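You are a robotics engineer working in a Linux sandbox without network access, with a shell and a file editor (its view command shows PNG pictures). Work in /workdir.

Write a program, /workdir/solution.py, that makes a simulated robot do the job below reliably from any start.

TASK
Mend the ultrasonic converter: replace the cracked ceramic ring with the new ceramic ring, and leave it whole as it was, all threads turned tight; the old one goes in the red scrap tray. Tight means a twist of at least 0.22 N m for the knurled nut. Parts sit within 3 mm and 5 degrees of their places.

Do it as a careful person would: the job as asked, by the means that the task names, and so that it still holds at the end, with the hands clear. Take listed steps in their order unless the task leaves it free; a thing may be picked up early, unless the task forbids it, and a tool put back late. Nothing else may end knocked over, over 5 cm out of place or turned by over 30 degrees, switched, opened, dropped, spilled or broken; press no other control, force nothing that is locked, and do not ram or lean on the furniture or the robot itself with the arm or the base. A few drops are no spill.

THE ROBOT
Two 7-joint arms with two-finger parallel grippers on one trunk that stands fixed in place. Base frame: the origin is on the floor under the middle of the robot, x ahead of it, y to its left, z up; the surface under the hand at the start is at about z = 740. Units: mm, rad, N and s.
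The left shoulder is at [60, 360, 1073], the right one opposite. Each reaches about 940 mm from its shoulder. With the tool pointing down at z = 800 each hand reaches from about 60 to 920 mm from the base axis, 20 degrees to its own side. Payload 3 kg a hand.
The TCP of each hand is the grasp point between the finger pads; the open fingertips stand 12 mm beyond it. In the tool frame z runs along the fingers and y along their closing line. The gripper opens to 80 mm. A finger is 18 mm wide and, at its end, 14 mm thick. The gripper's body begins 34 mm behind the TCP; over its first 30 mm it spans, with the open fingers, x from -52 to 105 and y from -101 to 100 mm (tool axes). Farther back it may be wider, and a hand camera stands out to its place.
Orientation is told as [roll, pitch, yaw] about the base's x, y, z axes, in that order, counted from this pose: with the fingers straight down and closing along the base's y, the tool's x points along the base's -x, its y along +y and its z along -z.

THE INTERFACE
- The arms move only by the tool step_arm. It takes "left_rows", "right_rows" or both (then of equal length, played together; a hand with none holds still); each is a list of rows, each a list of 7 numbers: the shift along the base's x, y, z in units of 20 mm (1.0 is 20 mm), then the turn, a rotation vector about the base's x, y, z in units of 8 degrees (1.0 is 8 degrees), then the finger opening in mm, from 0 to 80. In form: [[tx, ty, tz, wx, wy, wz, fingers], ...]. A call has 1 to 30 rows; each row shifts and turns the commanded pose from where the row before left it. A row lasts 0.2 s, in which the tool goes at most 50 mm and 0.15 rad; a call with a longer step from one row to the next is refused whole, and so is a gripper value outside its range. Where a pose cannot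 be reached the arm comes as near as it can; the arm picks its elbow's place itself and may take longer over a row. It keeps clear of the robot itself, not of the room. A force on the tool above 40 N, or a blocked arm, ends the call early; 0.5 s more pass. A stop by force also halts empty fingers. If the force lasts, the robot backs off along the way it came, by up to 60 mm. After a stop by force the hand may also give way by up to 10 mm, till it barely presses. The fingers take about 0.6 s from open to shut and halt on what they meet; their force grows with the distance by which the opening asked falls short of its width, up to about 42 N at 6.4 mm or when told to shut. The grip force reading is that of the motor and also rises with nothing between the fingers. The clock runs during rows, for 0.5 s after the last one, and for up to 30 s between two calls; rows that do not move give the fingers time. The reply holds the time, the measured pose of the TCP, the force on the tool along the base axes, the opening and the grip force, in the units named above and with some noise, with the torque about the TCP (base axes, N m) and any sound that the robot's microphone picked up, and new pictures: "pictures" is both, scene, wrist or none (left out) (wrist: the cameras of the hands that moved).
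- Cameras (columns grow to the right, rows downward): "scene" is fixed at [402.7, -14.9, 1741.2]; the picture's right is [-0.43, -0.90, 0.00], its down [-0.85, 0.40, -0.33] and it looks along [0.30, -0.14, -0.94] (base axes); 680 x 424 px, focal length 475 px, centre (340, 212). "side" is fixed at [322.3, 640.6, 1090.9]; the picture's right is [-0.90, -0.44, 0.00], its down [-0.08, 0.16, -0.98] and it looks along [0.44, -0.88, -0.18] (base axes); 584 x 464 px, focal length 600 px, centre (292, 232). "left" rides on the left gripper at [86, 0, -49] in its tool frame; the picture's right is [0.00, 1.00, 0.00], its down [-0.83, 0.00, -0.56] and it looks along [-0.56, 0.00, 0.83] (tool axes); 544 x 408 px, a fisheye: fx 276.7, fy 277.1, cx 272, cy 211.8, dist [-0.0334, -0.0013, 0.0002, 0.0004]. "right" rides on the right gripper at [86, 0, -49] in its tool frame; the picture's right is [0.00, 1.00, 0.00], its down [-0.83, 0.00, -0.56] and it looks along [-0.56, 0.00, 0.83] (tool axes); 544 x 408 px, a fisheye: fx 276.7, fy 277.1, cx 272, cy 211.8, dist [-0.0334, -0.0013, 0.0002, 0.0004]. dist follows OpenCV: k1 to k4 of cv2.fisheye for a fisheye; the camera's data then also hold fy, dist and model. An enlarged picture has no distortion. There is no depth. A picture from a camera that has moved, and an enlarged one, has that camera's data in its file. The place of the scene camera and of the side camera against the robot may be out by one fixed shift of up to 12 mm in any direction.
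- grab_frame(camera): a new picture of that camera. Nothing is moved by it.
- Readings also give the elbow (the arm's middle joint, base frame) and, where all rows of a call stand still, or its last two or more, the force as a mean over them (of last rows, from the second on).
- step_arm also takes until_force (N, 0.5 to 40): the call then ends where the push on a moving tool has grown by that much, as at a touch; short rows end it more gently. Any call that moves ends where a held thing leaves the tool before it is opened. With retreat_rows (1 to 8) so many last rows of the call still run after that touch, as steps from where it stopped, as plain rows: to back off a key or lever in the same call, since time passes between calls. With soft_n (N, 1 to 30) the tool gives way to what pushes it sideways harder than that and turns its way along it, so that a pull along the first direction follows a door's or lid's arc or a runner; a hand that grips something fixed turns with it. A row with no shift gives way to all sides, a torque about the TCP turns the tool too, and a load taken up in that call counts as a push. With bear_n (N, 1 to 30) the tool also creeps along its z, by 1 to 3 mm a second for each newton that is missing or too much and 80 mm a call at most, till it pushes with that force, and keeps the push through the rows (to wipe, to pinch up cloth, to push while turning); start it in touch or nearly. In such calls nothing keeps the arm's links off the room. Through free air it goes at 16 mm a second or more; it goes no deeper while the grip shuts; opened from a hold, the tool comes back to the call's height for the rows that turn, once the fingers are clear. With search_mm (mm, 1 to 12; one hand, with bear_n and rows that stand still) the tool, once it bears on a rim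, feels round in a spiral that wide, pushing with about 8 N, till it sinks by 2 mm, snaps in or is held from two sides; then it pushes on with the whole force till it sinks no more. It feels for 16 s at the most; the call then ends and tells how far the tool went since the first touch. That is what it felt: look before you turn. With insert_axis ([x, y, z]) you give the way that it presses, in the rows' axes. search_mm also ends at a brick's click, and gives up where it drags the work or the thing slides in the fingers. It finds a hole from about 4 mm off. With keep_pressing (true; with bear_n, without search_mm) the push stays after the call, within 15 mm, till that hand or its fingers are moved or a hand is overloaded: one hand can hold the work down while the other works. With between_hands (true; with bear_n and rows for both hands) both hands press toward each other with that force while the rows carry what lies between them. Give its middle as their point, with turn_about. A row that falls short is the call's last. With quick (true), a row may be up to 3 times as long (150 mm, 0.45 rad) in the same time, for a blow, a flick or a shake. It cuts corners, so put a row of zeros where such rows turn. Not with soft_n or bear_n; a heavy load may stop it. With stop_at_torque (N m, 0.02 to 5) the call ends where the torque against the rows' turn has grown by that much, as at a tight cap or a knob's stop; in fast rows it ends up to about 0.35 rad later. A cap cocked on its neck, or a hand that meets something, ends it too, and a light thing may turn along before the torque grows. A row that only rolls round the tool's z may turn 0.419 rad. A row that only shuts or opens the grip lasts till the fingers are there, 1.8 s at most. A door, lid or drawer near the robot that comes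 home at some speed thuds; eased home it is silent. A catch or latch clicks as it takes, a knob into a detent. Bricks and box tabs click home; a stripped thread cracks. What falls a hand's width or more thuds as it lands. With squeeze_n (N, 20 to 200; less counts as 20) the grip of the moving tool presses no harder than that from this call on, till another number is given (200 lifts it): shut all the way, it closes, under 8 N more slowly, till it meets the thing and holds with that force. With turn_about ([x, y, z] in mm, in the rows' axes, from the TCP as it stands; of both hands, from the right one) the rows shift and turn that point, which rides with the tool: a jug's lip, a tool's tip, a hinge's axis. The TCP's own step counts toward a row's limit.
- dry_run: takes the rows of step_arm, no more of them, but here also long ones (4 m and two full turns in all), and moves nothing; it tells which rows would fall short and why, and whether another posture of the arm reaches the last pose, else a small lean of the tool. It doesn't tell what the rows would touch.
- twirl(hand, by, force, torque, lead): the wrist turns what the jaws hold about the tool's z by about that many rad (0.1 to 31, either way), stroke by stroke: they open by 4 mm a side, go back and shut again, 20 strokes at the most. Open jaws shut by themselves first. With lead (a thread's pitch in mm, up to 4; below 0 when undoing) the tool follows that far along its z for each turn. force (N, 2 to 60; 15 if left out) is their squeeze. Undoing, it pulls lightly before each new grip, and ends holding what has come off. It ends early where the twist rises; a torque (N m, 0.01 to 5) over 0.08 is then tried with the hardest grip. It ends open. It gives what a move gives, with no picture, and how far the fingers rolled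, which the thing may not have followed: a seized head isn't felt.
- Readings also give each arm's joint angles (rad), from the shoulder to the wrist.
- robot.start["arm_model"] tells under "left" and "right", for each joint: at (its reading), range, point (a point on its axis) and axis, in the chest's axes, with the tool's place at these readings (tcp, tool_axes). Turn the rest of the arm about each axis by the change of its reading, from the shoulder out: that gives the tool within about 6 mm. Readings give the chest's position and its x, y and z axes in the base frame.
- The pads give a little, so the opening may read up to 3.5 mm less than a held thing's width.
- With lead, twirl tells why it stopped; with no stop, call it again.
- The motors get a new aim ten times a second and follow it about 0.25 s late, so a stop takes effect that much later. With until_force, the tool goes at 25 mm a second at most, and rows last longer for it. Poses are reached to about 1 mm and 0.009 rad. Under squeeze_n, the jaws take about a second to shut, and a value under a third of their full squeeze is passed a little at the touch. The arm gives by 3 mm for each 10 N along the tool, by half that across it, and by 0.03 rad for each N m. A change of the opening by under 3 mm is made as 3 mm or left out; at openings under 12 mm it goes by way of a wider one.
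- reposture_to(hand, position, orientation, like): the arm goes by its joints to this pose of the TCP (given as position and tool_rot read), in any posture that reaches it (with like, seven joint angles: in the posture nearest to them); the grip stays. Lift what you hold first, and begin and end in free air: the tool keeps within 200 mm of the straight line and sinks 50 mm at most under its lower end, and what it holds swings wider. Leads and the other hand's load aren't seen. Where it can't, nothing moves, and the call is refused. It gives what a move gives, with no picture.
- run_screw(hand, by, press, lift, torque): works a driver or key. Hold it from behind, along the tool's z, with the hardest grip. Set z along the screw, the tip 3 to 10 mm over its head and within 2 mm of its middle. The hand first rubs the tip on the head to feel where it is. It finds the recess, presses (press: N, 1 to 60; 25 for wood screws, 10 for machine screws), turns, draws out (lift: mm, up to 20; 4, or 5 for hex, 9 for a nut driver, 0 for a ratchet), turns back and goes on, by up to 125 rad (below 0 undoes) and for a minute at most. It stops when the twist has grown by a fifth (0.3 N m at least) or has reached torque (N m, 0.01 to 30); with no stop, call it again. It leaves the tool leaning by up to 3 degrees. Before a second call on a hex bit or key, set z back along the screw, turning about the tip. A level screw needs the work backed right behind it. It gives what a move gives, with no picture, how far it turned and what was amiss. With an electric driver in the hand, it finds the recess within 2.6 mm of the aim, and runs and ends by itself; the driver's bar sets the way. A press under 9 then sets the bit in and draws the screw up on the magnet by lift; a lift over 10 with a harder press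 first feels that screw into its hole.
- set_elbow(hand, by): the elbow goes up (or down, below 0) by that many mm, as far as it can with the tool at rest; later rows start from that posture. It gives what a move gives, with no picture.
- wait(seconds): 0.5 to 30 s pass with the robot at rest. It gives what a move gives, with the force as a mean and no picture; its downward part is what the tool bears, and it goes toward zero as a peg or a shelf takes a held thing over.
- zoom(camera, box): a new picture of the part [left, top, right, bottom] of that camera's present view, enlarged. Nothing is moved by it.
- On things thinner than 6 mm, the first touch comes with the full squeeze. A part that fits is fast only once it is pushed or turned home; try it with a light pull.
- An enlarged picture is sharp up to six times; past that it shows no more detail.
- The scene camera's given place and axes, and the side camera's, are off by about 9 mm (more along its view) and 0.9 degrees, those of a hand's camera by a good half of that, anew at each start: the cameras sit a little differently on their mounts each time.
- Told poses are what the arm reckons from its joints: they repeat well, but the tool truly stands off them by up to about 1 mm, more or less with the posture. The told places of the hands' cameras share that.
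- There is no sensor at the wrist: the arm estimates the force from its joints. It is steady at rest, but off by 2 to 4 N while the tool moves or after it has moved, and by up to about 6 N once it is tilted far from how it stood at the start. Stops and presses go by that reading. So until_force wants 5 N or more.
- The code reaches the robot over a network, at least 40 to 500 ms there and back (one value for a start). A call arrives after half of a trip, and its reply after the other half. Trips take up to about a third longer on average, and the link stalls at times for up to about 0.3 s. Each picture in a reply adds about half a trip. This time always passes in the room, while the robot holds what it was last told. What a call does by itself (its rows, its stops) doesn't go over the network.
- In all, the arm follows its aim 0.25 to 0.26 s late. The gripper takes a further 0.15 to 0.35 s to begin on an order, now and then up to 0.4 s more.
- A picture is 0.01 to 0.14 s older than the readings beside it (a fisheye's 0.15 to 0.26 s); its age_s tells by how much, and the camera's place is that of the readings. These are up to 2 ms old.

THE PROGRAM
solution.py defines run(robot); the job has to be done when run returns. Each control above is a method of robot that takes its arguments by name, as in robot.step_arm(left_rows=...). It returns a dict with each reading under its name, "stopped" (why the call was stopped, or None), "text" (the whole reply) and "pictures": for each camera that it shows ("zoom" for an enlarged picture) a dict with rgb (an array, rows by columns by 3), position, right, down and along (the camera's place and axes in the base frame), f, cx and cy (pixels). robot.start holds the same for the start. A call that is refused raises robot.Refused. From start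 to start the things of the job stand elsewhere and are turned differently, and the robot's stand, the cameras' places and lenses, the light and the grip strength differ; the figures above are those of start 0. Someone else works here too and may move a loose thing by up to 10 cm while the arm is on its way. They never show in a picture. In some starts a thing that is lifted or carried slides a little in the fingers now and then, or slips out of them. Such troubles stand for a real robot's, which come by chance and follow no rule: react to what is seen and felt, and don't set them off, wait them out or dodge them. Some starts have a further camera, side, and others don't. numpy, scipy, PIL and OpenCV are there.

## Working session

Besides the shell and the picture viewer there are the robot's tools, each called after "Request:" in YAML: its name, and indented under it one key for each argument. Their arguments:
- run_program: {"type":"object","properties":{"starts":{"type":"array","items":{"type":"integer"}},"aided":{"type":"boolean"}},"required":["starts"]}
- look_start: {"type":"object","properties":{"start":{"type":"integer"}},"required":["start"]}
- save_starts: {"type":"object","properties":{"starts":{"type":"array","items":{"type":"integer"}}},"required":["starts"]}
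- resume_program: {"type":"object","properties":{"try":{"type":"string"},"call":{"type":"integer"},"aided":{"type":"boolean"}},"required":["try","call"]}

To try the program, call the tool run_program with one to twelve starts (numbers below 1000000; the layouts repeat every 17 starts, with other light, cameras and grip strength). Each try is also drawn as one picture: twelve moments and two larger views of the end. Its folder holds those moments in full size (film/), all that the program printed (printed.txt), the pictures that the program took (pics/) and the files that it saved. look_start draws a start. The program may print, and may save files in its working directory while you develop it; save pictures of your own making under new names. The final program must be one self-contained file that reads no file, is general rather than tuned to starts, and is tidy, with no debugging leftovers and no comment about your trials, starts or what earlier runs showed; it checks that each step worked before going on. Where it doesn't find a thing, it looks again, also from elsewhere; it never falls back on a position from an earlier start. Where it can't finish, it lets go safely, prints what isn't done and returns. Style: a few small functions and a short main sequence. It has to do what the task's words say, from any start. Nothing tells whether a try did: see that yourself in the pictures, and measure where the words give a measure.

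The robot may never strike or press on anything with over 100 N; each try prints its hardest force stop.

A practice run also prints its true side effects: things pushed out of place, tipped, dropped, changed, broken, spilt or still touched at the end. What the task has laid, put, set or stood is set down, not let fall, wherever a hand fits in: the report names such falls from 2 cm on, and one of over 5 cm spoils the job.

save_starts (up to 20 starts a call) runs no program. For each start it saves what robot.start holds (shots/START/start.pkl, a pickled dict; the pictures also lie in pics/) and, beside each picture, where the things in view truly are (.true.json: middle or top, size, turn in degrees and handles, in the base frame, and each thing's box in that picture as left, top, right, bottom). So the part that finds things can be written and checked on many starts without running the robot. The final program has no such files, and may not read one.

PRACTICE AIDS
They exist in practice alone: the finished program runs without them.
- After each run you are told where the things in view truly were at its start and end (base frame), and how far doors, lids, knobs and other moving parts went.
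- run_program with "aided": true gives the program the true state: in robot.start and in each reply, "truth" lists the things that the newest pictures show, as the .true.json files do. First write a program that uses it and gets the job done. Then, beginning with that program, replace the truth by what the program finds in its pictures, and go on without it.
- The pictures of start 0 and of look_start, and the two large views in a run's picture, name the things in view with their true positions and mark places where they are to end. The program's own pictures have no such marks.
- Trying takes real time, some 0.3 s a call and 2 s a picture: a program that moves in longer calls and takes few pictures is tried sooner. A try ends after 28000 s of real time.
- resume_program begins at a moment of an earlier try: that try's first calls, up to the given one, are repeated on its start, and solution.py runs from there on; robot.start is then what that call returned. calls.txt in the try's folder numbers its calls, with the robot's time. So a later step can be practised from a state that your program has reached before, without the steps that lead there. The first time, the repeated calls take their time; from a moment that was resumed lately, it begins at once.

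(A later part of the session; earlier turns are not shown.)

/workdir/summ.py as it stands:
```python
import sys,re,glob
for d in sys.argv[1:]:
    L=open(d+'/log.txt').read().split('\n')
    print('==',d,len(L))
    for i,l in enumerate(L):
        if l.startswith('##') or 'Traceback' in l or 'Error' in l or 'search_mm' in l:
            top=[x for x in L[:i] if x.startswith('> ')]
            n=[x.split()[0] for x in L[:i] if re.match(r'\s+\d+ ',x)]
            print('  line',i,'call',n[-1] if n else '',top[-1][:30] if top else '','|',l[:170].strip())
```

Request:
run_program:
  starts: [1,2,3,4,6,7,8,10,11,12,13,16]
  aided: true

```text
start 1: the program ran to its end; ended at 480 s after 244 calls; force stops 0; side effects: none; picture: runs/023_start1/film.png
truly, at the start (base frame, mm): ceramic ring middle [776.0, 141.0, 744.0], turned 171.0 degrees; converter cover middle [770.0, -60.0, 859.0], turned -90.0 degrees; red scrap tray top [710.0, -250.0, 744.0], turned -90.0 degrees; scrap tray middle [710.0, -250.0, 755.0], turned -90.0 degrees
truly, at the end (base frame, mm): ceramic ring middle [666.0, 119.0, 744.0], turned 170.0 degrees; copper electrode middle [767.0, -60.0, 845.0], turned 180.0 degrees; ceramic ring middle [770.0, -60.0, 842.0], turned -90.0 degrees; steel back block middle [770.0, -60.0, 855.0], turned -90.0 degrees; knurled nut middle [770.0, -60.0, 871.0], turned -90.0 degrees; converter cover middle [-85.0, 197.0, 75.0], turned 4.0 degrees; cracked ceramic ring middle [770.0, -60.0, 832.0], turned -90.0 degrees; red scrap tray top [710.0, -250.0, 744.0], turned -90.0 degrees; scrap tray middle [710.0, -250.0, 755.0], turned -90.0 degrees
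Setback: the cover slipped from the fingers
Setback: the cover slipped from the fingers
Setback: the cover is nowhere to be seen
Setback: the cover is nowhere to be seen
Setback: the cover is nowhere to be seen
Setback: the cover is nowhere to be seen
Not done: the job got no further than "put aside cover".

start 2: the program ran to its end; ended at 1505 s after 575 calls; force stops 0; side effects: none; picture: runs/023_start2/film.png
truly, at the start (base frame, mm): ceramic ring middle [739.0, 90.0, 744.0], turned 44.0 degrees; converter cover middle [770.0, -60.0, 859.0], turned -90.0 degrees; red scrap tray top [710.0, -250.0, 744.0], turned -90.0 degrees
truly, at the end (base frame, mm): ceramic ring middle [771.0, -61.0, 832.0], turned 43.0 degrees; converter cover middle [770.0, -60.0, 859.0], turned -90.0 degrees; cracked ceramic ring middle [709.0, -251.0, 748.0], turned -89.0 degrees; red scrap tray top [710.0, -250.0, 744.0], turned -90.0 degrees; scrap tray middle [710.0, -250.0, 755.0], turned -90.0 degrees
Setback: the new ring is no longer where it was
Setback: the electrode came up with the upper ring
Setback: the right hand fell short
Setback: the right hand fell short
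Setback: the right hand fell short
Setback: the right hand fell short
Setback: the right hand fell short
Setback: the right hand fell short
Not done: the job got no further than "install cover".

start 3: the program ran to its end; ended at 1093 s after 513 calls; force stops 0; side effects: none; picture: runs/023_start3/film.png
truly, at the start (base frame, mm): ceramic ring middle [669.0, 180.0, 744.0], turned -176.0 degrees; converter cover middle [770.0, -10.0, 859.0], turned -90.0 degrees; red scrap tray top [710.0, -200.0, 744.0], turned -90.0 degrees; scrap tray middle [710.0, -200.0, 755.0], turned -90.0 degrees
truly, at the end (base frame, mm): ceramic ring middle [770.0, -10.0, 832.0], turned -175.0 degrees; converter cover middle [770.0, -10.0, 859.0], turned -90.0 degrees; cracked ceramic ring middle [709.0, -201.0, 748.0], turned -90.0 degrees; red scrap tray top [710.0, -200.0, 744.0], turned -90.0 degrees; scrap tray middle [710.0, -200.0, 755.0], turned -90.0 degrees
Setback: the right hand fell short
Setback: the right hand fell short
Setback: the right hand fell short
Setback: the right hand fell short
Setback: the right hand fell short
Setback: the right hand fell short
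Not done: the job got no further than "install cover".

start 4: the program ran to its end; ended at 1234 s after 565 calls; force stops 0; side effects: none; picture: runs/023_start4/film.png
truly, at the start (base frame, mm): ceramic ring middle [819.0, -30.0, 744.0], turned -139.0 degrees; converter cover middle [770.0, -160.0, 859.0], turned -90.0 degrees; red scrap tray top [710.0, -350.0, 744.0], turned -90.0 degrees
truly, at the end (base frame, mm): ceramic ring middle [771.0, -160.0, 832.0], turned -139.0 degrees; converter cover middle [770.0, -160.0, 859.0], turned -90.0 degrees; cracked ceramic ring middle [708.0, -351.0, 748.0], turned -90.0 degrees; red scrap tray top [710.0, -350.0, 744.0], turned -90.0 degrees; scrap tray middle [710.0, -350.0, 755.0], turned -90.0 degrees
Setback: the electrode slipped from the fingers
Setback: the electrode did not sit right
Setback: the right hand fell short
Setback: the right hand fell short
Setback: the right hand fell short
Setback: the right hand fell short
Setback: the right hand fell short
Setback: the right hand fell short
Not done: the job got no further than "install cover".

start 6: the program ran to its end; ended at 1170 s after 528 calls; force stops 0; side effects: none; picture: runs/023_start6/film.png
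truly, at the start (base frame, mm): ceramic ring middle [696.0, 144.0, 744.0], turned -123.0 degrees; converter cover middle [770.0, -60.0, 859.0], turned -90.0 degrees; red scrap tray top [640.0, -3.0, 744.0], turned 30.0 degrees
truly, at the end (base frame, mm): ceramic ring middle [770.0, -60.0, 832.0], turned -136.0 degrees; converter cover middle [770.0, -60.0, 859.0], turned -91.0 degrees; cracked ceramic ring middle [640.0, -5.0, 748.0], turned -117.0 degrees; red scrap tray top [640.0, -3.0, 744.0], turned 30.0 degrees
Setback: the right hand fell short
Setback: the right hand fell short
Setback: the right hand fell short
Setback: the right hand fell short
Setback: the right hand fell short
Setback: the right hand fell short
Not done: the job got no further than "install cover".

start 7: the program ran to its end; ended at 945 s after 467 calls; force stops 0; side effects: none; picture: runs/023_start7/film.png
truly, at the start (base frame, mm): ceramic ring middle [777.0, 212.0, 744.0], turned 102.0 degrees; converter cover middle [770.0, -10.0, 859.0], turned -90.0 degrees; red scrap tray top [710.0, -200.0, 744.0], turned -90.0 degrees; scrap tray middle [710.0, -200.0, 755.0], turned -90.0 degrees
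truly, at the end (base frame, mm): ceramic ring middle [771.0, -10.0, 832.0], turned 103.0 degrees; copper electrode middle [730.0, -353.0, 749.0], turned -179.0 degrees; ceramic ring middle [630.0, -322.0, 744.0], turned -92.0 degrees; steel back block middle [803.0, -337.0, 749.0], turned -91.0 degrees; knurled nut middle [610.0, -231.0, 747.0], turned -92.0 degrees; converter cover middle [610.0, -11.0, 787.0], turned -91.0 degrees; cracked ceramic ring middle [710.0, -202.0, 748.0], turned -90.0 degrees; red scrap tray top [710.0, -200.0, 744.0], turned -90.0 degrees; scrap tray middle [710.0, -200.0, 755.0], turned -90.0 degrees
Setback: the back block slipped from the fingers
Setback: the electrode sits askew in the fingers
Setback: the electrode sits askew in the fingers
Setback: the electrode sits askew in the fingers
Setback: the electrode sits askew in the fingers
Setback: the electrode sits askew in the fingers
Setback: the electrode sits askew in the fingers
Not done: the job got no further than "install electrode".

start 8: the program ran to its end; ended at 1270 s after 582 calls; force stops 0; side effects: none; picture: runs/023_start8/film.png
truly, at the start (base frame, mm): ceramic ring middle [766.0, 77.0, 744.0], turned 59.0 degrees; converter cover middle [770.0, -60.0, 859.0], turned -90.0 degrees; red scrap tray top [710.0, -250.0, 744.0], turned -90.0 degrees; scrap tray middle [710.0, -250.0, 755.0], turned -90.0 degrees
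truly, at the end (base frame, mm): ceramic ring middle [771.0, -60.0, 832.0], turned 58.0 degrees; converter cover middle [770.0, -60.0, 859.0], turned -90.0 degrees; cracked ceramic ring middle [707.0, -251.0, 748.0], turned -90.0 degrees; red scrap tray top [710.0, -250.0, 744.0], turned -90.0 degrees; scrap tray middle [710.0, -250.0, 755.0], turned -90.0 degrees
Setback: the electrode did not sit right
Setback: the electrode did not sit right
Setback: the nut is no longer where it was
Setback: the right hand fell short
Setback: the right hand fell short
Setback: the right hand fell short
Setback: the right hand fell short
Setback: the right hand fell short
Setback: the right hand fell short
Not done: the job got no further than "install cover".

start 10: the program ran to its end; ended at 971 s after 478 calls; force stops 0; side effects: none; picture: runs/023_start10/film.png
truly, at the start (base frame, mm): ceramic ring middle [743.0, 110.0, 744.0], turned -167.0 degrees; converter cover middle [770.0, -10.0, 859.0], turned -90.0 degrees; red scrap tray top [710.0, -200.0, 744.0], turned -90.0 degrees; scrap tray middle [710.0, -200.0, 755.0], turned -90.0 degrees
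truly, at the end (base frame, mm): ceramic ring middle [771.0, -10.0, 832.0], turned -143.0 degrees; copper electrode middle [705.0, -347.0, 749.0], turned -179.0 degrees; ceramic ring middle [790.0, -341.0, 744.0], turned -89.0 degrees; steel back block middle [610.0, -231.0, 749.0], turned -90.0 degrees; knurled nut middle [610.0, 178.0, 747.0], turned -92.0 degrees; converter cover middle [610.0, -22.0, 787.0], turned -90.0 degrees; cracked ceramic ring middle [708.0, -201.0, 748.0], turned -92.0 degrees; red scrap tray top [710.0, -200.0, 744.0], turned -90.0 degrees; scrap tray middle [710.0, -200.0, 755.0], turned -90.0 degrees
Setback: the electrode came up with the upper ring
Setback: the electrode is no longer where it was
Setback: the right hand fell short
Setback: the electrode sits askew in the fingers
Setback: the electrode sits askew in the fingers
Setback: the electrode sits askew in the fingers
Setback: the electrode sits askew in the fingers
Not done: the job got no further than "install electrode".

start 11: the program ran to its end; ended at 1120 s after 511 calls; force stops 0; side effects: none; picture: runs/023_start11/film.png
truly, at the start (base frame, mm): ceramic ring middle [772.0, 114.0, 744.0], turned -171.0 degrees; converter cover middle [770.0, -60.0, 859.0], turned -90.0 degrees; red scrap tray top [710.0, -250.0, 744.0], turned -90.0 degrees; scrap tray middle [710.0, -250.0, 755.0], turned -90.0 degrees
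truly, at the end (base frame, mm): ceramic ring middle [770.0, -60.0, 832.0], turned -170.0 degrees; converter cover middle [770.0, -60.0, 859.0], turned -90.0 degrees; cracked ceramic ring middle [707.0, -252.0, 748.0], turned -94.0 degrees; red scrap tray top [710.0, -250.0, 744.0], turned -90.0 degrees; scrap tray middle [710.0, -250.0, 755.0], turned -90.0 degrees
Setback: the right hand fell short
Setback: the right hand fell short
Setback: the right hand fell short
Setback: the right hand fell short
Setback: the right hand fell short
Setback: the right hand fell short
Not done: the job got no further than "install cover".

start 12: the program ran to its end; ended at 952 s after 441 calls; force stops 0; side effects: none; picture: runs/023_start12/film.png
truly, at the start (base frame, mm): ceramic ring middle [664.0, -63.0, 744.0], turned -67.0 degrees; converter cover middle [770.0, -60.0, 859.0], turned -90.0 degrees; red scrap tray top [710.0, -250.0, 744.0], turned -90.0 degrees
truly, at the end (base frame, mm): ceramic ring middle [771.0, -60.0, 832.0], turned -68.0 degrees; copper electrode middle [631.0, -369.0, 749.0], turned 180.0 degrees; ceramic ring middle [820.0, -369.0, 744.0], turned -89.0 degrees; steel back block middle [610.0, -280.0, 749.0], turned -90.0 degrees; knurled nut middle [620.0, -130.0, 747.0], turned 86.0 degrees; converter cover middle [640.0, 71.0, 787.0], turned -90.0 degrees; cracked ceramic ring middle [710.0, -249.0, 748.0], turned -89.0 degrees; red scrap tray top [710.0, -250.0, 744.0], turned -90.0 degrees; scrap tray middle [710.0, -250.0, 755.0], turned -90.0 degrees
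Setback: the electrode sits askew in the fingers
Setback: the electrode sits askew in the fingers
Setback: the electrode sits askew in the fingers
Setback: the electrode sits askew in the fingers
Setback: the electrode sits askew in the fingers
Setback: the electrode sits askew in the fingers
Not done: the job got no further than "install electrode".

start 13: the program ran to its end; ended at 1132 s after 438 calls; force stops 0; side effects: none; picture: runs/023_start13/film.png
truly, at the start (base frame, mm): ceramic ring middle [672.0, 85.0, 744.0], turned 81.0 degrees; converter cover middle [770.0, -60.0, 859.0], turned -90.0 degrees; red scrap tray top [710.0, -250.0, 744.0], turned -90.0 degrees; scrap tray middle [710.0, -250.0, 755.0], turned -90.0 degrees
truly, at the end (base frame, mm): ceramic ring middle [769.0, -59.0, 832.0], turned 91.0 degrees; copper electrode middle [771.0, -400.0, 749.0], turned -178.0 degrees; ceramic ring middle [831.0, -351.0, 744.0], turned -90.0 degrees; steel back block middle [610.0, -279.0, 749.0], turned -90.0 degrees; knurled nut middle [610.0, 129.0, 747.0], turned 91.0 degrees; converter cover middle [611.0, -61.0, 787.0], turned -90.0 degrees; cracked ceramic ring middle [710.0, -251.0, 748.0], turned -89.0 degrees; red scrap tray top [710.0, -250.0, 744.0], turned -90.0 degrees; scrap tray middle [710.0, -250.0, 755.0], turned -90.0 degrees
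Setback: the electrode sits askew in the fingers
Setback: the electrode sits askew in the fingers
Setback: the electrode sits askew in the fingers
Setback: the electrode sits askew in the fingers
Setback: the electrode sits askew in the fingers
Setback: the electrode sits askew in the fingers
Not done: the job got no further than "install electrode".

start 16: the program ran to its end; ended at 1110 s after 516 calls; force stops 0; side effects: none; picture: runs/023_start16/film.png
truly, at the start (base frame, mm): ceramic ring middle [721.0, 54.0, 744.0], turned 140.0 degrees; converter cover middle [770.0, -60.0, 859.0], turned -90.0 degrees; red scrap tray top [710.0, -250.0, 744.0], turned -90.0 degrees; scrap tray middle [710.0, -250.0, 755.0], turned -90.0 degrees
truly, at the end (base frame, mm): ceramic ring middle [770.0, -60.0, 832.0], turned -160.0 degrees; converter cover middle [770.0, -60.0, 859.0], turned -90.0 degrees; cracked ceramic ring middle [710.0, -250.0, 748.0], turned -90.0 degrees; red scrap tray top [710.0, -250.0, 744.0], turned -90.0 degrees; scrap tray middle [710.0, -250.0, 755.0], turned -90.0 degrees
Setback: the electrode came up with the upper ring
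Setback: the cover is no longer where it was
Setback: the right hand fell short
Setback: the right hand fell short
Setback: the right hand fell short
Setback: the right hand fell short
Setback: the right hand fell short
Not done: the job got no further than "install cover".
```

```bash
cd /workdir; python3 summ.py runs/023_start* | cut -c1-200; awk '/>> press_cover/{f=1} f' runs/023_start3/log.txt | head -24 | cut -c1-220
```

```text
== runs/023_start1 397
  line 168 call 102 > put_aside cover | ## Setback: the cover slipped from the fingers
  line 195 call 118 > put_aside cover | ## Setback: the cover slipped from the fingers
  line 245 call 150 > put_aside cover | ## Setback: the cover is nowhere to be seen
  line 294 call 181 > put_aside cover | ## Setback: the cover is nowhere to be seen
  line 343 call 212 > put_aside cover | ## Setback: the cover is nowhere to be seen
  line 392 call 243 > put_aside cover | ## Setback: the cover is nowhere to be seen
  line 393 call 243 > put_aside cover | ## Not done: the job got no further than "put aside cover".
== runs/023_start10 860
  line 333 call 201 > put_aside upper ring | ## Setback: the electrode came up with the upper ring
  line 571 call 330 > install electrode | ## Setback: the electrode is no longer where it was
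  line 620 call 353 > install electrode | ## Setback: the right hand fell short
  line 676 call 382 > install electrode | ## Setback: the electrode sits askew in the fingers
  line 732 call 411 > install electrode | ## Setback: the electrode sits askew in the fingers
  line 788 call 440 > install electrode | ## Setback: the electrode sits askew in the fingers
  line 844 call 469 > install electrode | ## Setback: the electrode sits askew in the fingers
  line 845 call 469 > install electrode | ## Not done: the job got no further than "install electrode".
== runs/023_start11 904
  line 799 call 450 > install cover | ## Setback: the right hand fell short
  line 818 call 461 > install cover | ## Setback: the right hand fell short
  line 838 call 473 > install cover | ## Setback: the right hand fell short
  line 857 call 484 > install cover | ## Setback: the right hand fell short
  line 877 call 496 > install cover | ## Setback: the right hand fell short
  line 897 call 508 > install cover | ## Setback: the right hand fell short
  line 898 call 508 > install cover | ## Not done: the job got no further than "install cover".
== runs/023_start12 807
  line 511 call 287 > install electrode | ## Setback: the electrode sits askew in the fingers
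  line 567 call 316 > install electrode | ## Setback: the electrode sits askew in the fingers
  line 623 call 345 > install electrode | ## Setback: the electrode sits askew in the fingers
  line 679 call 374 > install electrode | ## Setback: the electrode sits askew in the fingers
  line 735 call 403 > install electrode | ## Setback: the electrode sits askew in the fingers
  line 791 call 432 > install electrode | ## Setback: the electrode sits askew in the fingers
  line 792 call 432 > install electrode | ## Not done: the job got no further than "install electrode".
== runs/023_start13 799
  line 503 call 284 > install electrode | ## Setback: the electrode sits askew in the fingers
  line 559 call 313 > install electrode | ## Setback: the electrode sits askew in the fingers
  line 615 call 342 > install electrode | ## Setback: the electrode sits askew in the fingers
  line 671 call 371 > install electrode | ## Setback: the electrode sits askew in the fingers
  line 727 call 400 > install electrode | ## Setback: the electrode sits askew in the fingers
  line 783 call 429 > install electrode | ## Setback: the electrode sits askew in the fingers
  line 784 call 429 > install electrode | ## Not done: the job got no further than "install electrode".
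== runs/023_start16 920
  line 295 call 176 > put_aside upper ring | ## Setback: the electrode came up with the upper ring
  line 784 call 439 > install cover | ## Setback: the cover is no longer where it was
  line 836 call 468 > install cover | ## Setback: the right hand fell short
  line 854 call 478 > install cover | ## Setback: the right hand fell short
  line 873 call 489 > install cover | ## Setback: the right hand fell short
  line 893 call 501 > install cover | ## Setback: the right hand fell short
  line 913 call 513 > install cover | ## Setback: the right hand fell short
  line 914 call 513 > install cover | ## Not done: the job got no further than "install cover".
== runs/023_start2 1003
  line 117 call 71 > find_spare | ## Setback: the new ring is no longer where it was
  line 373 call 227 > put_aside upper ring | ## Setback: the electrode came up with the upper ring
  line 901 call 517 > install cover | ## Setback: the right hand fell short
  line 920 call 528 > install cover | ## Setback: the right hand fell short
  line 939 call 539 > install cover | ## Setback: the right hand fell short
  line 958 call 550 > install cover | ## Setback: the right hand fell short
  line 977 call 561 > install cover | ## Setback: the right hand fell short
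  line 996 call 572 > install cover | ## Setback: the right hand fell short
  line 997 call 572 > install cover | ## Not done: the job got no further than "install cover".
== runs/023_start3 911
  line 806 call 452 > install cover | ## Setback: the right hand fell short
  line 825 call 463 > install cover | ## Setback: the right hand fell short
  line 845 call 475 > install cover | ## Setback: the right hand fell short
  line 865 call 487 > install cover | ## Setback: the right hand fell short
  line 885 call 499 > install cover | ## Setback: the right hand fell short
  line 904 call 510 > install cover | ## Setback: the right hand fell short
  line 905 call 510 > install cover | ## Not done: the job got no further than "install cover".
== runs/023_start4 1009
  line 544 call 310 > install electrode | ## Setback: the electrode slipped from the fingers
  line 637 call 360 > install electrode | ## Setback: the electrode did not sit right
  line 904 call 504 > install cover | ## Setback: the right hand fell short
  line 924 call 516 > install cover | ## Setback: the right hand fell short
  line 943 call 527 > install cover | ## Setback: the right hand fell short
  line 962 call 538 > install cover | ## Setback: the right hand fell short
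  line 982 call 550 > install cover | ## Setback: the right hand fell short
  line 1002 call 562 > install cover | ## Setback: the right hand fell short
  line 1003 call 562 > install cover | ## Not done: the job got no further than "install cover".
== runs/023_start6 935
  line 829 call 466 > install cover | ## Setback: the right hand fell short
  line 849 call 478 > install cover | ## Setback: the right hand fell short
  line 869 call 490 > install cover | ## Setback: the right hand fell short
  line 888 call 501 > install cover | ## Setback: the right hand fell short
  line 908 call 513 > install cover | ## Setback: the right hand fell short
  line 928 call 525 > install cover | ## Setback: the right hand fell short
  line 929 call 525 > install cover | ## Not done: the job got no further than "install cover".
== runs/023_start7 852
  line 275 call 164 > put_aside back block | ## Setback: the back block slipped from the fingers
  line 556 call 313 > install electrode | ## Setback: the electrode sits askew in the fingers
  line 612 call 342 > install electrode | ## Setback: the electrode sits askew in the fingers
  line 668 call 371 > install electrode | ## Setback: the electrode sits askew in the fingers
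  line 724 call 400 > install electrode | ## Setback: the electrode sits askew in the fingers
  line 780 call 429 > install electrode | ## Setback: the electrode sits askew in the fingers
  line 836 call 458 > install electrode | ## Setback: the electrode sits askew in the fingers
  line 837 call 458 > install electrode | ## Not done: the job got no further than "install electrode".
== runs/023_start8 1041
  line 587 call 336 > install electrode | ## Setback: the electrode did not sit right
  line 627 call 357 > install electrode | ## Setback: the electrode did not sit right
  line 776 call 431 > install nut | ## Setback: the nut is no longer where it was
  line 935 call 520 > install cover | ## Setback: the right hand fell short
  line 955 call 532 > install cover | ## Setback: the right hand fell short
  line 975 call 544 > install cover | ## Setback: the right hand fell short
  line 995 call 556 > install cover | ## Setback: the right hand fell short
  line 1015 call 568 > install cover | ## Setback: the right hand fell short
  line 1034 call 579 > install cover | ## Setback: the right hand fell short
  line 1035 call 579 > install cover | ## Not done: the job got no further than "install cover".
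>> press_cover
       457 t=1020 r step_ 1x->30  p=[769.1, -10.1, 194.8] r=[-0.1, -0.2, -0.1] F=[-0.7, -0.8, -0.4] w=30.0/0.1   
       458 t=1021 r step_ 1x->0  p=[769.0, -10.0, 195.2] r=[-0.1, -0.3, -0.1] F=[0.0, -0.8, 0.9] w=0.0/33.8   
       459 t=1022 r step_ 2x->0 {'until_force': 8} p=[769.0, -9.9, 186.2] r=[-0.1, -0.3, -0.1] F=[-0.5, -0.6, 0.4] w=0.0/34.0   
       460 t=1024 r step_ 5x->0 {'until_force': 5} p=[769.5, -10.8, 179.7] r=[0.2, 0.1, -0.1] F=[-0.6, -0.8, 1.6] w=0.0/33.8 stopped in row 5 (right hand): the force on the tool changed by as much as was asked; the comma
       461 t=1026 r step_ 3x->0 {'until_force': 7} p=[769.1, -10.8, 179.7] r=[0.2, 0.1, -0.1] F=[0.1, -2.1, 1.2] w=0.0/33.4 stopped in row 3 (right hand): the force on the tool changed by as much as was asked; the comman
       462 t=1030 r step_ 17x->0 {'until_force': 28} p=[768.9, -10.9, 178.3] r=[0.2, -0.2, -0.1] F=[-7.3, -5.6, 23.2] w=0.0/33.3   ['heard: snap']
>>> touch_knob
       463 t=1030 r step_ 1x->0  p=[769.0, -10.9, 181.2] r=[0.1, 0.1, -0.1] F=[-0.2, -0.1, -0.5] w=0.0/33.3   
## Setback: the right hand fell short
       464 t=1031 r step_ 1x->12  p=[768.6, -11.0, 182.1] r=[0.1, 0.1, -0.1] F=[-0.6, -0.6, -0.4] w=12.0/0.1   
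       465 t=1032 r step_ 1x->12  p=[768.5, -11.0, 190.0] r=[0.1, 0.2, -0.1] F=[0.3, -1.7, -0.1] w=12.0/0.0   
> install cover
>> on_stud cover
       466 t=1033 r step_ 1x->12  p=[769.6, -9.8, 190.4] r=[0.2, 0.1, -0.1] F=[-0.3, -1.1, 0.6] w=12.0/0.1   
       467 t=1034 r step_ 1x->12 {'pictures': 'wrist'} p=[769.6, -9.9, 190.2] r=[0.1, 0.1, -0.1] F=[-0.4, -1.2, 0.7] w=12.0/0.0   
       468 zoom
           true ring 770,-10 z88 y-175 | cover 770,-10 z72 y-90 | cracked 709,-201 z4 y-90 | tray 710,-200 z0 y-90
=== fit_foot ((78, (28, 10)), (94, (10, 6))) [769.2, -10.5] -> (0.59, [769.1, -10.6, 72.0]) 0.9s
== on_stud -> (., [769.1, -10.6, 72.0]) 
>> press_cover
       469 t=1036 r step_ 1x->12  p=[769.4, -10.8, 195.5] r=[0.1, 0.2, -0.1] F=[0.3, -1.0, -0.2] w=12.0/0.1   
       470 t=1036 r step_ 1x->0  p=[769.3, -10.8, 195.6] r=[0.1, 0.2, -0.1] F=[0.4, -1.2, 0.0] w=0.0/34.9   
       471 t=1038 r step_ 3x->0 {'until_force': 8} p=[769.8, -10.9, 185.7] r=[0.1, 0.2, -0.1] F=[-0.2, -0.4, 0.7] w=0.0/34.8   
```

```bash
cd /workdir && awk '/> put_aside cover/{f=1} f' runs/023_start1/log.txt | head -90 | cut -c1-230
```

```text
> put_aside cover
>> on_stud cover
        90 t=151 r step_ 7x->12  p=[770.4, -59.7, 190.4] r=[-0.2, 0.3, 0.0] F=[-2.4, 0.5, 0.6] w=12.1/0.1   
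        91 t=152 r step_ 1x->12 {'pictures': 'wrist'} p=[770.7, -60.2, 190.5] r=[-0.3, 0.2, -0.1] F=[-1.8, -0.9, 0.1] w=12.1/0.0   
        92 zoom
           true ring 666,119 z0 y170 | cover 770,-60 z72 y-90 | tray 710,-250 z0 y-90
=== fit_foot ((78, (28, 10)), (94, (10, 6))) [770.4, -60.9] -> (0.57, [769.0, -60.9, 73.0]) 1.1s
== on_stud -> (., [769.0, -60.9, 73.0]) 
>> free_place right cover [770.4, -60.9]
        93 t=156 r step_ 6x->12  p=[600.1, -61.0, 300.8] r=[0.2, 0.0, 0.0] F=[-3.1, -0.4, 0.4] w=12.1/0.1   
        94 t=157 r step_ 1x->12 {'pictures': 'wrist'} p=[600.4, -60.7, 300.6] r=[0.1, 0.1, 0.0] F=[-2.6, 0.2, -0.2] w=12.1/0.0   
== free_place -> [610.4, -60.9] 
        95 t=160 r step_ 6x->12  p=[770.4, -61.6, 189.8] r=[0.1, 0.2, 0.1] F=[-2.5, -1.5, -0.7] w=12.1/0.1   
>> take_off cover [769.0, -60.9, 73.0]
>>> reach_for cover Grasp(right [770.4, -60.9, 72.0] [770.4, -60.9, 163.5] [0.0, 0.0, -0.0])
        96 t=161 r step_ 1x->36  p=[770.4, -60.9, 190.3] r=[0.1, 0.1, 0.0] F=[-1.4, -1.3, -1.6] w=36.0/0.1   
        97 t=162 r step_ 1x->36 {'until_force': 8} p=[769.8, -60.6, 188.8] r=[-0.2, -0.3, 0.0] F=[-3.3, -1.3, 0.1] w=36.0/0.0   
        98 t=164 r step_ 4x->36 {'until_force': 8} p=[770.2, -60.6, 173.9] r=[0.1, 0.1, 0.0] F=[-3.4, -1.3, 2.1] w=36.0/0.1   
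        99 t=166 r step_ 5x->36 {'until_force': 5} p=[770.2, -60.7, 163.9] r=[0.1, 0.1, 0.0] F=[-1.5, -3.1, 1.0] w=36.0/0.0   
       100 t=167 r step_ 1x->0  p=[770.2, -59.9, 164.1] r=[0.2, 0.1, 0.0] F=[-0.4, 0.6, 0.7] w=19.1/48.1   
       101 t=170 r step_ 7x->0  p=[770.1, -61.3, 178.0] r=[-0.2, -0.2, 0.0] F=[-1.7, 1.2, -1.8] w=19.1/48.3   ['heard: pop']
       102 t=172 r step_ 7x->0  p=[770.1, -61.4, 220.7] r=[-0.1, -0.2, 0.1] F=[-1.7, -0.7, 0.2] w=0.0/37.0 stopped in row 7 (right hand): the held thing left the tool; the commanded pose is now the measured one  
## Setback: the cover slipped from the fingers
       103 t=173 r step_ 1x->30  p=[770.2, -61.4, 221.2] r=[-0.2, -0.2, 0.1] F=[-0.4, -1.5, -1.2] w=30.1/0.0   
> put_aside cover
>> on_stud cover
       104 t=174 r step_ 1x->30  p=[770.1, -61.3, 189.6] r=[-0.2, -0.2, 0.1] F=[-1.1, -1.5, -0.2] w=30.1/0.0   
       105 t=175 r step_ 1x->30 {'pictures': 'wrist'} p=[770.1, -61.4, 189.7] r=[-0.2, -0.2, 0.1] F=[-1.2, -1.5, 0.0] w=30.1/0.1   
       106 zoom
           true ring 666,119 z0 y170 | cover 770,-60 z73 y-91 | tray 710,-250 z0 y-90
=== fit_foot ((78, (28, 10)), (94, (10, 6))) [770.4, -60.9] -> (0.53, [769.6, -61.0, 73.0]) 0.9s
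== on_stud -> (., [769.6, -61.0, 73.0]) 
>> free_place right cover [770.4, -60.9]
       107 t=179 r step_ 6x->30  p=[600.2, -61.2, 300.1] r=[-0.1, 0.0, 0.0] F=[-2.2, -2.2, 0.0] w=30.1/0.0   
       108 t=180 r step_ 1x->30 {'pictures': 'wrist'} p=[600.3, -61.0, 300.2] r=[-0.1, 0.0, 0.0] F=[-1.4, -3.0, -0.4] w=30.1/0.1   
== free_place -> [610.4, -60.9] 
       109 t=183 r step_ 6x->30  p=[770.5, -61.4, 191.5] r=[-0.1, 0.1, 0.1] F=[-1.6, -1.0, 0.9] w=30.1/0.1   
>> take_off cover [769.6, -61.0, 73.0]
>>> reach_for cover Grasp(right [770.4, -60.9, 72.0] [770.4, -60.9, 163.5] [0.0, 0.0, -0.0])
       110 t=184 r step_ 1x->36  p=[770.4, -61.1, 190.2] r=[-0.1, 0.0, 0.0] F=[-1.7, -1.2, 0.1] w=36.0/0.0   
       111 t=185 r step_ 1x->36 {'until_force': 8} p=[770.6, -60.9, 189.1] r=[-0.1, 0.0, 0.0] F=[-1.9, -0.6, 0.4] w=36.0/0.0   
       112 t=187 r step_ 4x->36 {'until_force': 8} p=[769.9, -60.7, 173.6] r=[-0.1, 0.0, 0.0] F=[-2.0, -1.0, 1.2] w=36.0/0.1   
       113 t=189 r step_ 5x->36 {'until_force': 5} p=[770.9, -60.8, 163.9] r=[0.6, 0.1, 0.0] F=[-2.4, -0.4, 0.8] w=36.0/0.0   
       114 t=190 r step_ 1x->0  p=[770.8, -60.9, 162.8] r=[0.5, 0.0, 0.0] F=[-2.0, -1.8, 1.1] w=19.1/48.1   
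       115 t=192 r step_ 7x->0  p=[770.7, -60.5, 178.9] r=[-0.1, 0.1, 0.0] F=[-2.0, 0.0, -1.8] w=19.1/48.0   
       116 t=194 r step_ 6x->0  p=[770.7, -60.8, 225.8] r=[-0.1, 0.1, 0.0] F=[-1.5, -2.7, -0.7] w=19.1/48.3   
       117 t=196 r step_ 3x->0  p=[771.0, -61.0, 242.4] r=[-0.1, 0.1, 0.0] F=[-2.2, -2.0, -1.3] w=19.1/47.9   
>> set_down right [610.4, -60.9]
       118 t=198 r step_ 5x->0  p=[610.7, -60.6, 243.0] r=[0.2, -0.3, 0.0] F=[-1.8, -0.5, 1.7] w=0.0/36.4 stopped in row 5 (right hand): the held thing left the tool; the commanded pose is now the measured one  ['heard: thud']
## Setback: the cover slipped from the fingers
       119 t=199 r step_ 1x->30  p=[610.7, -60.4, 242.9] r=[0.2, -0.2, 0.0] F=[-1.2, -1.4, 1.8] w=30.1/0.1   ['heard: thud, thud']
> put_aside cover
>> on_stud cover
       120 t=201 r step_ 5x->30  p=[770.6, -61.0, 190.6] r=[0.3, 0.0, 0.0] F=[-4.0, -1.1, 0.6] w=30.1/0.0   
       121 t=202 r step_ 1x->30 {'pictures': 'wrist'} p=[770.2, -61.0, 190.3] r=[0.2, -0.2, 0.0] F=[-2.8, -0.8, -1.5] w=30.1/0.1   
       122 zoom
           true ring 666,119 z0 y170 | electrode 767,-60 z96 y180 | ring 770,-60 z98 y-90 | block 770,-60 z106 y-90 | nut 770,-60 z124 y-90 | cover -85,197 z-706 y4 TILT 90 | cracked 770,-60 z88 y-90 | tray 710,-250 z0 y-90
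=== fit_foot ((78, (28, 10)), (94, (10, 6))) [770.4, -60.9] -> (0.12, [767.7, -59.2, 87.0]) 0.9s
== on_stud -> (., None) 
>> locate cover
       123 t=206 r step_ 5x->30  p=[610.6, -60.8, 220.5] r=[-0.1, -0.2, -0.1] F=[-1.6, -1.5, 1.6] w=30.1/0.1   
       124 t=207 r step_ 1x->30 {'pictures': 'wrist'} p=[610.7, -60.5, 220.4] r=[-0.1, 0.0, -0.1] F=[-2.3, -1.3, 2.2] w=30.1/0.0   
=== spot_parts cover -> () 0.3s
       125 t=209 r step_ 4x->30  p=[620.3, 69.3, 220.2] r=[-0.3, 0.0, -0.1] F=[-1.1, -3.2, -1.1] w=30.1/0.0   
       126 t=210 r step_ 1x->30 {'pictures': 'wrist'} p=[620.2, 69.3, 220.3] r=[-0.1, 0.0, -0.1] F=[-1.2, -1.9, 0.0] w=30.1/0.0   
=== spot_parts cover -> () 0.3s
       127 t=213 r step_ 8x->30  p=[620.6, -190.7, 220.0] r=[0.0, -0.1, 0.0] F=[-1.7, -0.2, -1.3] w=30.1/0.1   
       128 t=214 r step_ 1x->30 {'pictures': 'wrist'} p=[620.6, -190.7, 220.0] r=[-0.1, 0.0, -0.1] F=[-1.8, -0.9, -1.4] w=30.1/0.1   
=== spot_parts cover -> () 0.3s
       129 t=217 r step_ 8x->30  p=[479.0, -361.0, 360.0] r=[0.4, 0.0, 0.0] F=[-0.3, -2.0, 1.2] w=30.1/0.0   
       130 t=220 l step_ 13x->48  p=[777.6, 73.6, 221.0] r=[0.2, 0.1, 0.0] F=[0.8, 0.6, -0.1] w=48.2/0.0   
       131 t=221 l step_ 1x->48 {'pictures': 'wrist'} p=[777.5, 73.3, 220.5] r=[0.2, 0.0, 0.0] F=[1.4, 1.1, 0.2] w=48.2/0.1   
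=== spot_parts cover -> () 0.3s
       132 t=225 l step_ 13x->48  p=[479.1, 359.2, 360.6] r=[-0.1, 0.0, -0.1] F=[1.6, -0.2, -0.3] w=48.2/0.2   
       133 t=228 r step_ 12x->30  p=[790.1, -191.9, 220.6] r=[-0.2, 0.1, 0.0] F=[-2.9, -1.1, 1.2] w=30.1/0.0   
       134 t=229 r step_ 1x->30 {'pictures': 'wrist'} p=[790.2, -191.5, 219.4] r=[-0.1, 0.0, 0.0] F=[-2.3, -1.4, -0.2] w=30.1/0.0   
=== spot_parts cover -> () 0.3s
       135 t=233 r step_ 12x->30  p=[479.3, -360.6, 359.4] r=[0.0, -0.1, 0.0] F=[-1.8, -1.3, -0.6] w=30.1/0.1   
       136 t=236 l step_ 7x->48  p=[620.3, 240.3, 221.7] r=[0.1, 0.0, 0.0] F=[1.6, 0.3, -0.8] w=48.2/0.1   
       137 t=238 l step_ 1x->48 {'pictures': 'wrist'} p=[620.4, 238.7, 220.4] r=[0.1, 0.1, 0.0] F=[2.0, 1.3, 0.1] w=48.2/0.1   
=== spot_parts cover -> () 0.3s
       138 t=240 l step_ 7x->48  p=[479.8, 360.3, 360.7] r=[0.0, -0.1, 0.0] F=[1.6, -1.3, 1.3] w=48.2/0.0   
       139 t=243 r step_ 6x->30  p=[620.8, -360.7, 220.9] r=[-0.1, 0.2, 0.0] F=[-3.2, -1.0, 0.4] w=30.1/0.1   
       140 t=244 r step_ 1x->30 {'pictures': 'wrist'} p=[620.6, -360.9, 220.7] r=[-0.1, 0.0, 0.0] F=[-1.6, -0.3, -0.5] w=30.1/0.0   
=== spot_parts cover -> () 0.3s
       141 t=246 r step_ 6x->30  p=[480.0, -360.2, 359.9] r=[-0.1, -0.1, 0.0] F=[-1.8, -1.2, -1.1] w=30.1/0.0   
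       142 t=249 l step_ 11x->48  p=[790.3, 239.1, 221.3] r=[0.2, 0.2, 0.0] F=[0.6, -0.3, 0.3] w=48.2/0.0   
       143 t=250 l step_ 1x->48 {'pictures': 'wrist'} p=[790.0, 239.3, 221.1] r=[0.1, 0.0, 0.0] F=[-0.4, -1.1, 0.3] w=48.2/0.0   
=== spot_parts cover -> () 0.3s
       144 t=254 l step_ 11x->48  p=[479.4, 359.5, 360.7] r=[0.1, 0.0, 0.0] F=[0.8, -0.2, 0.2] w=48.2/0.0   
```

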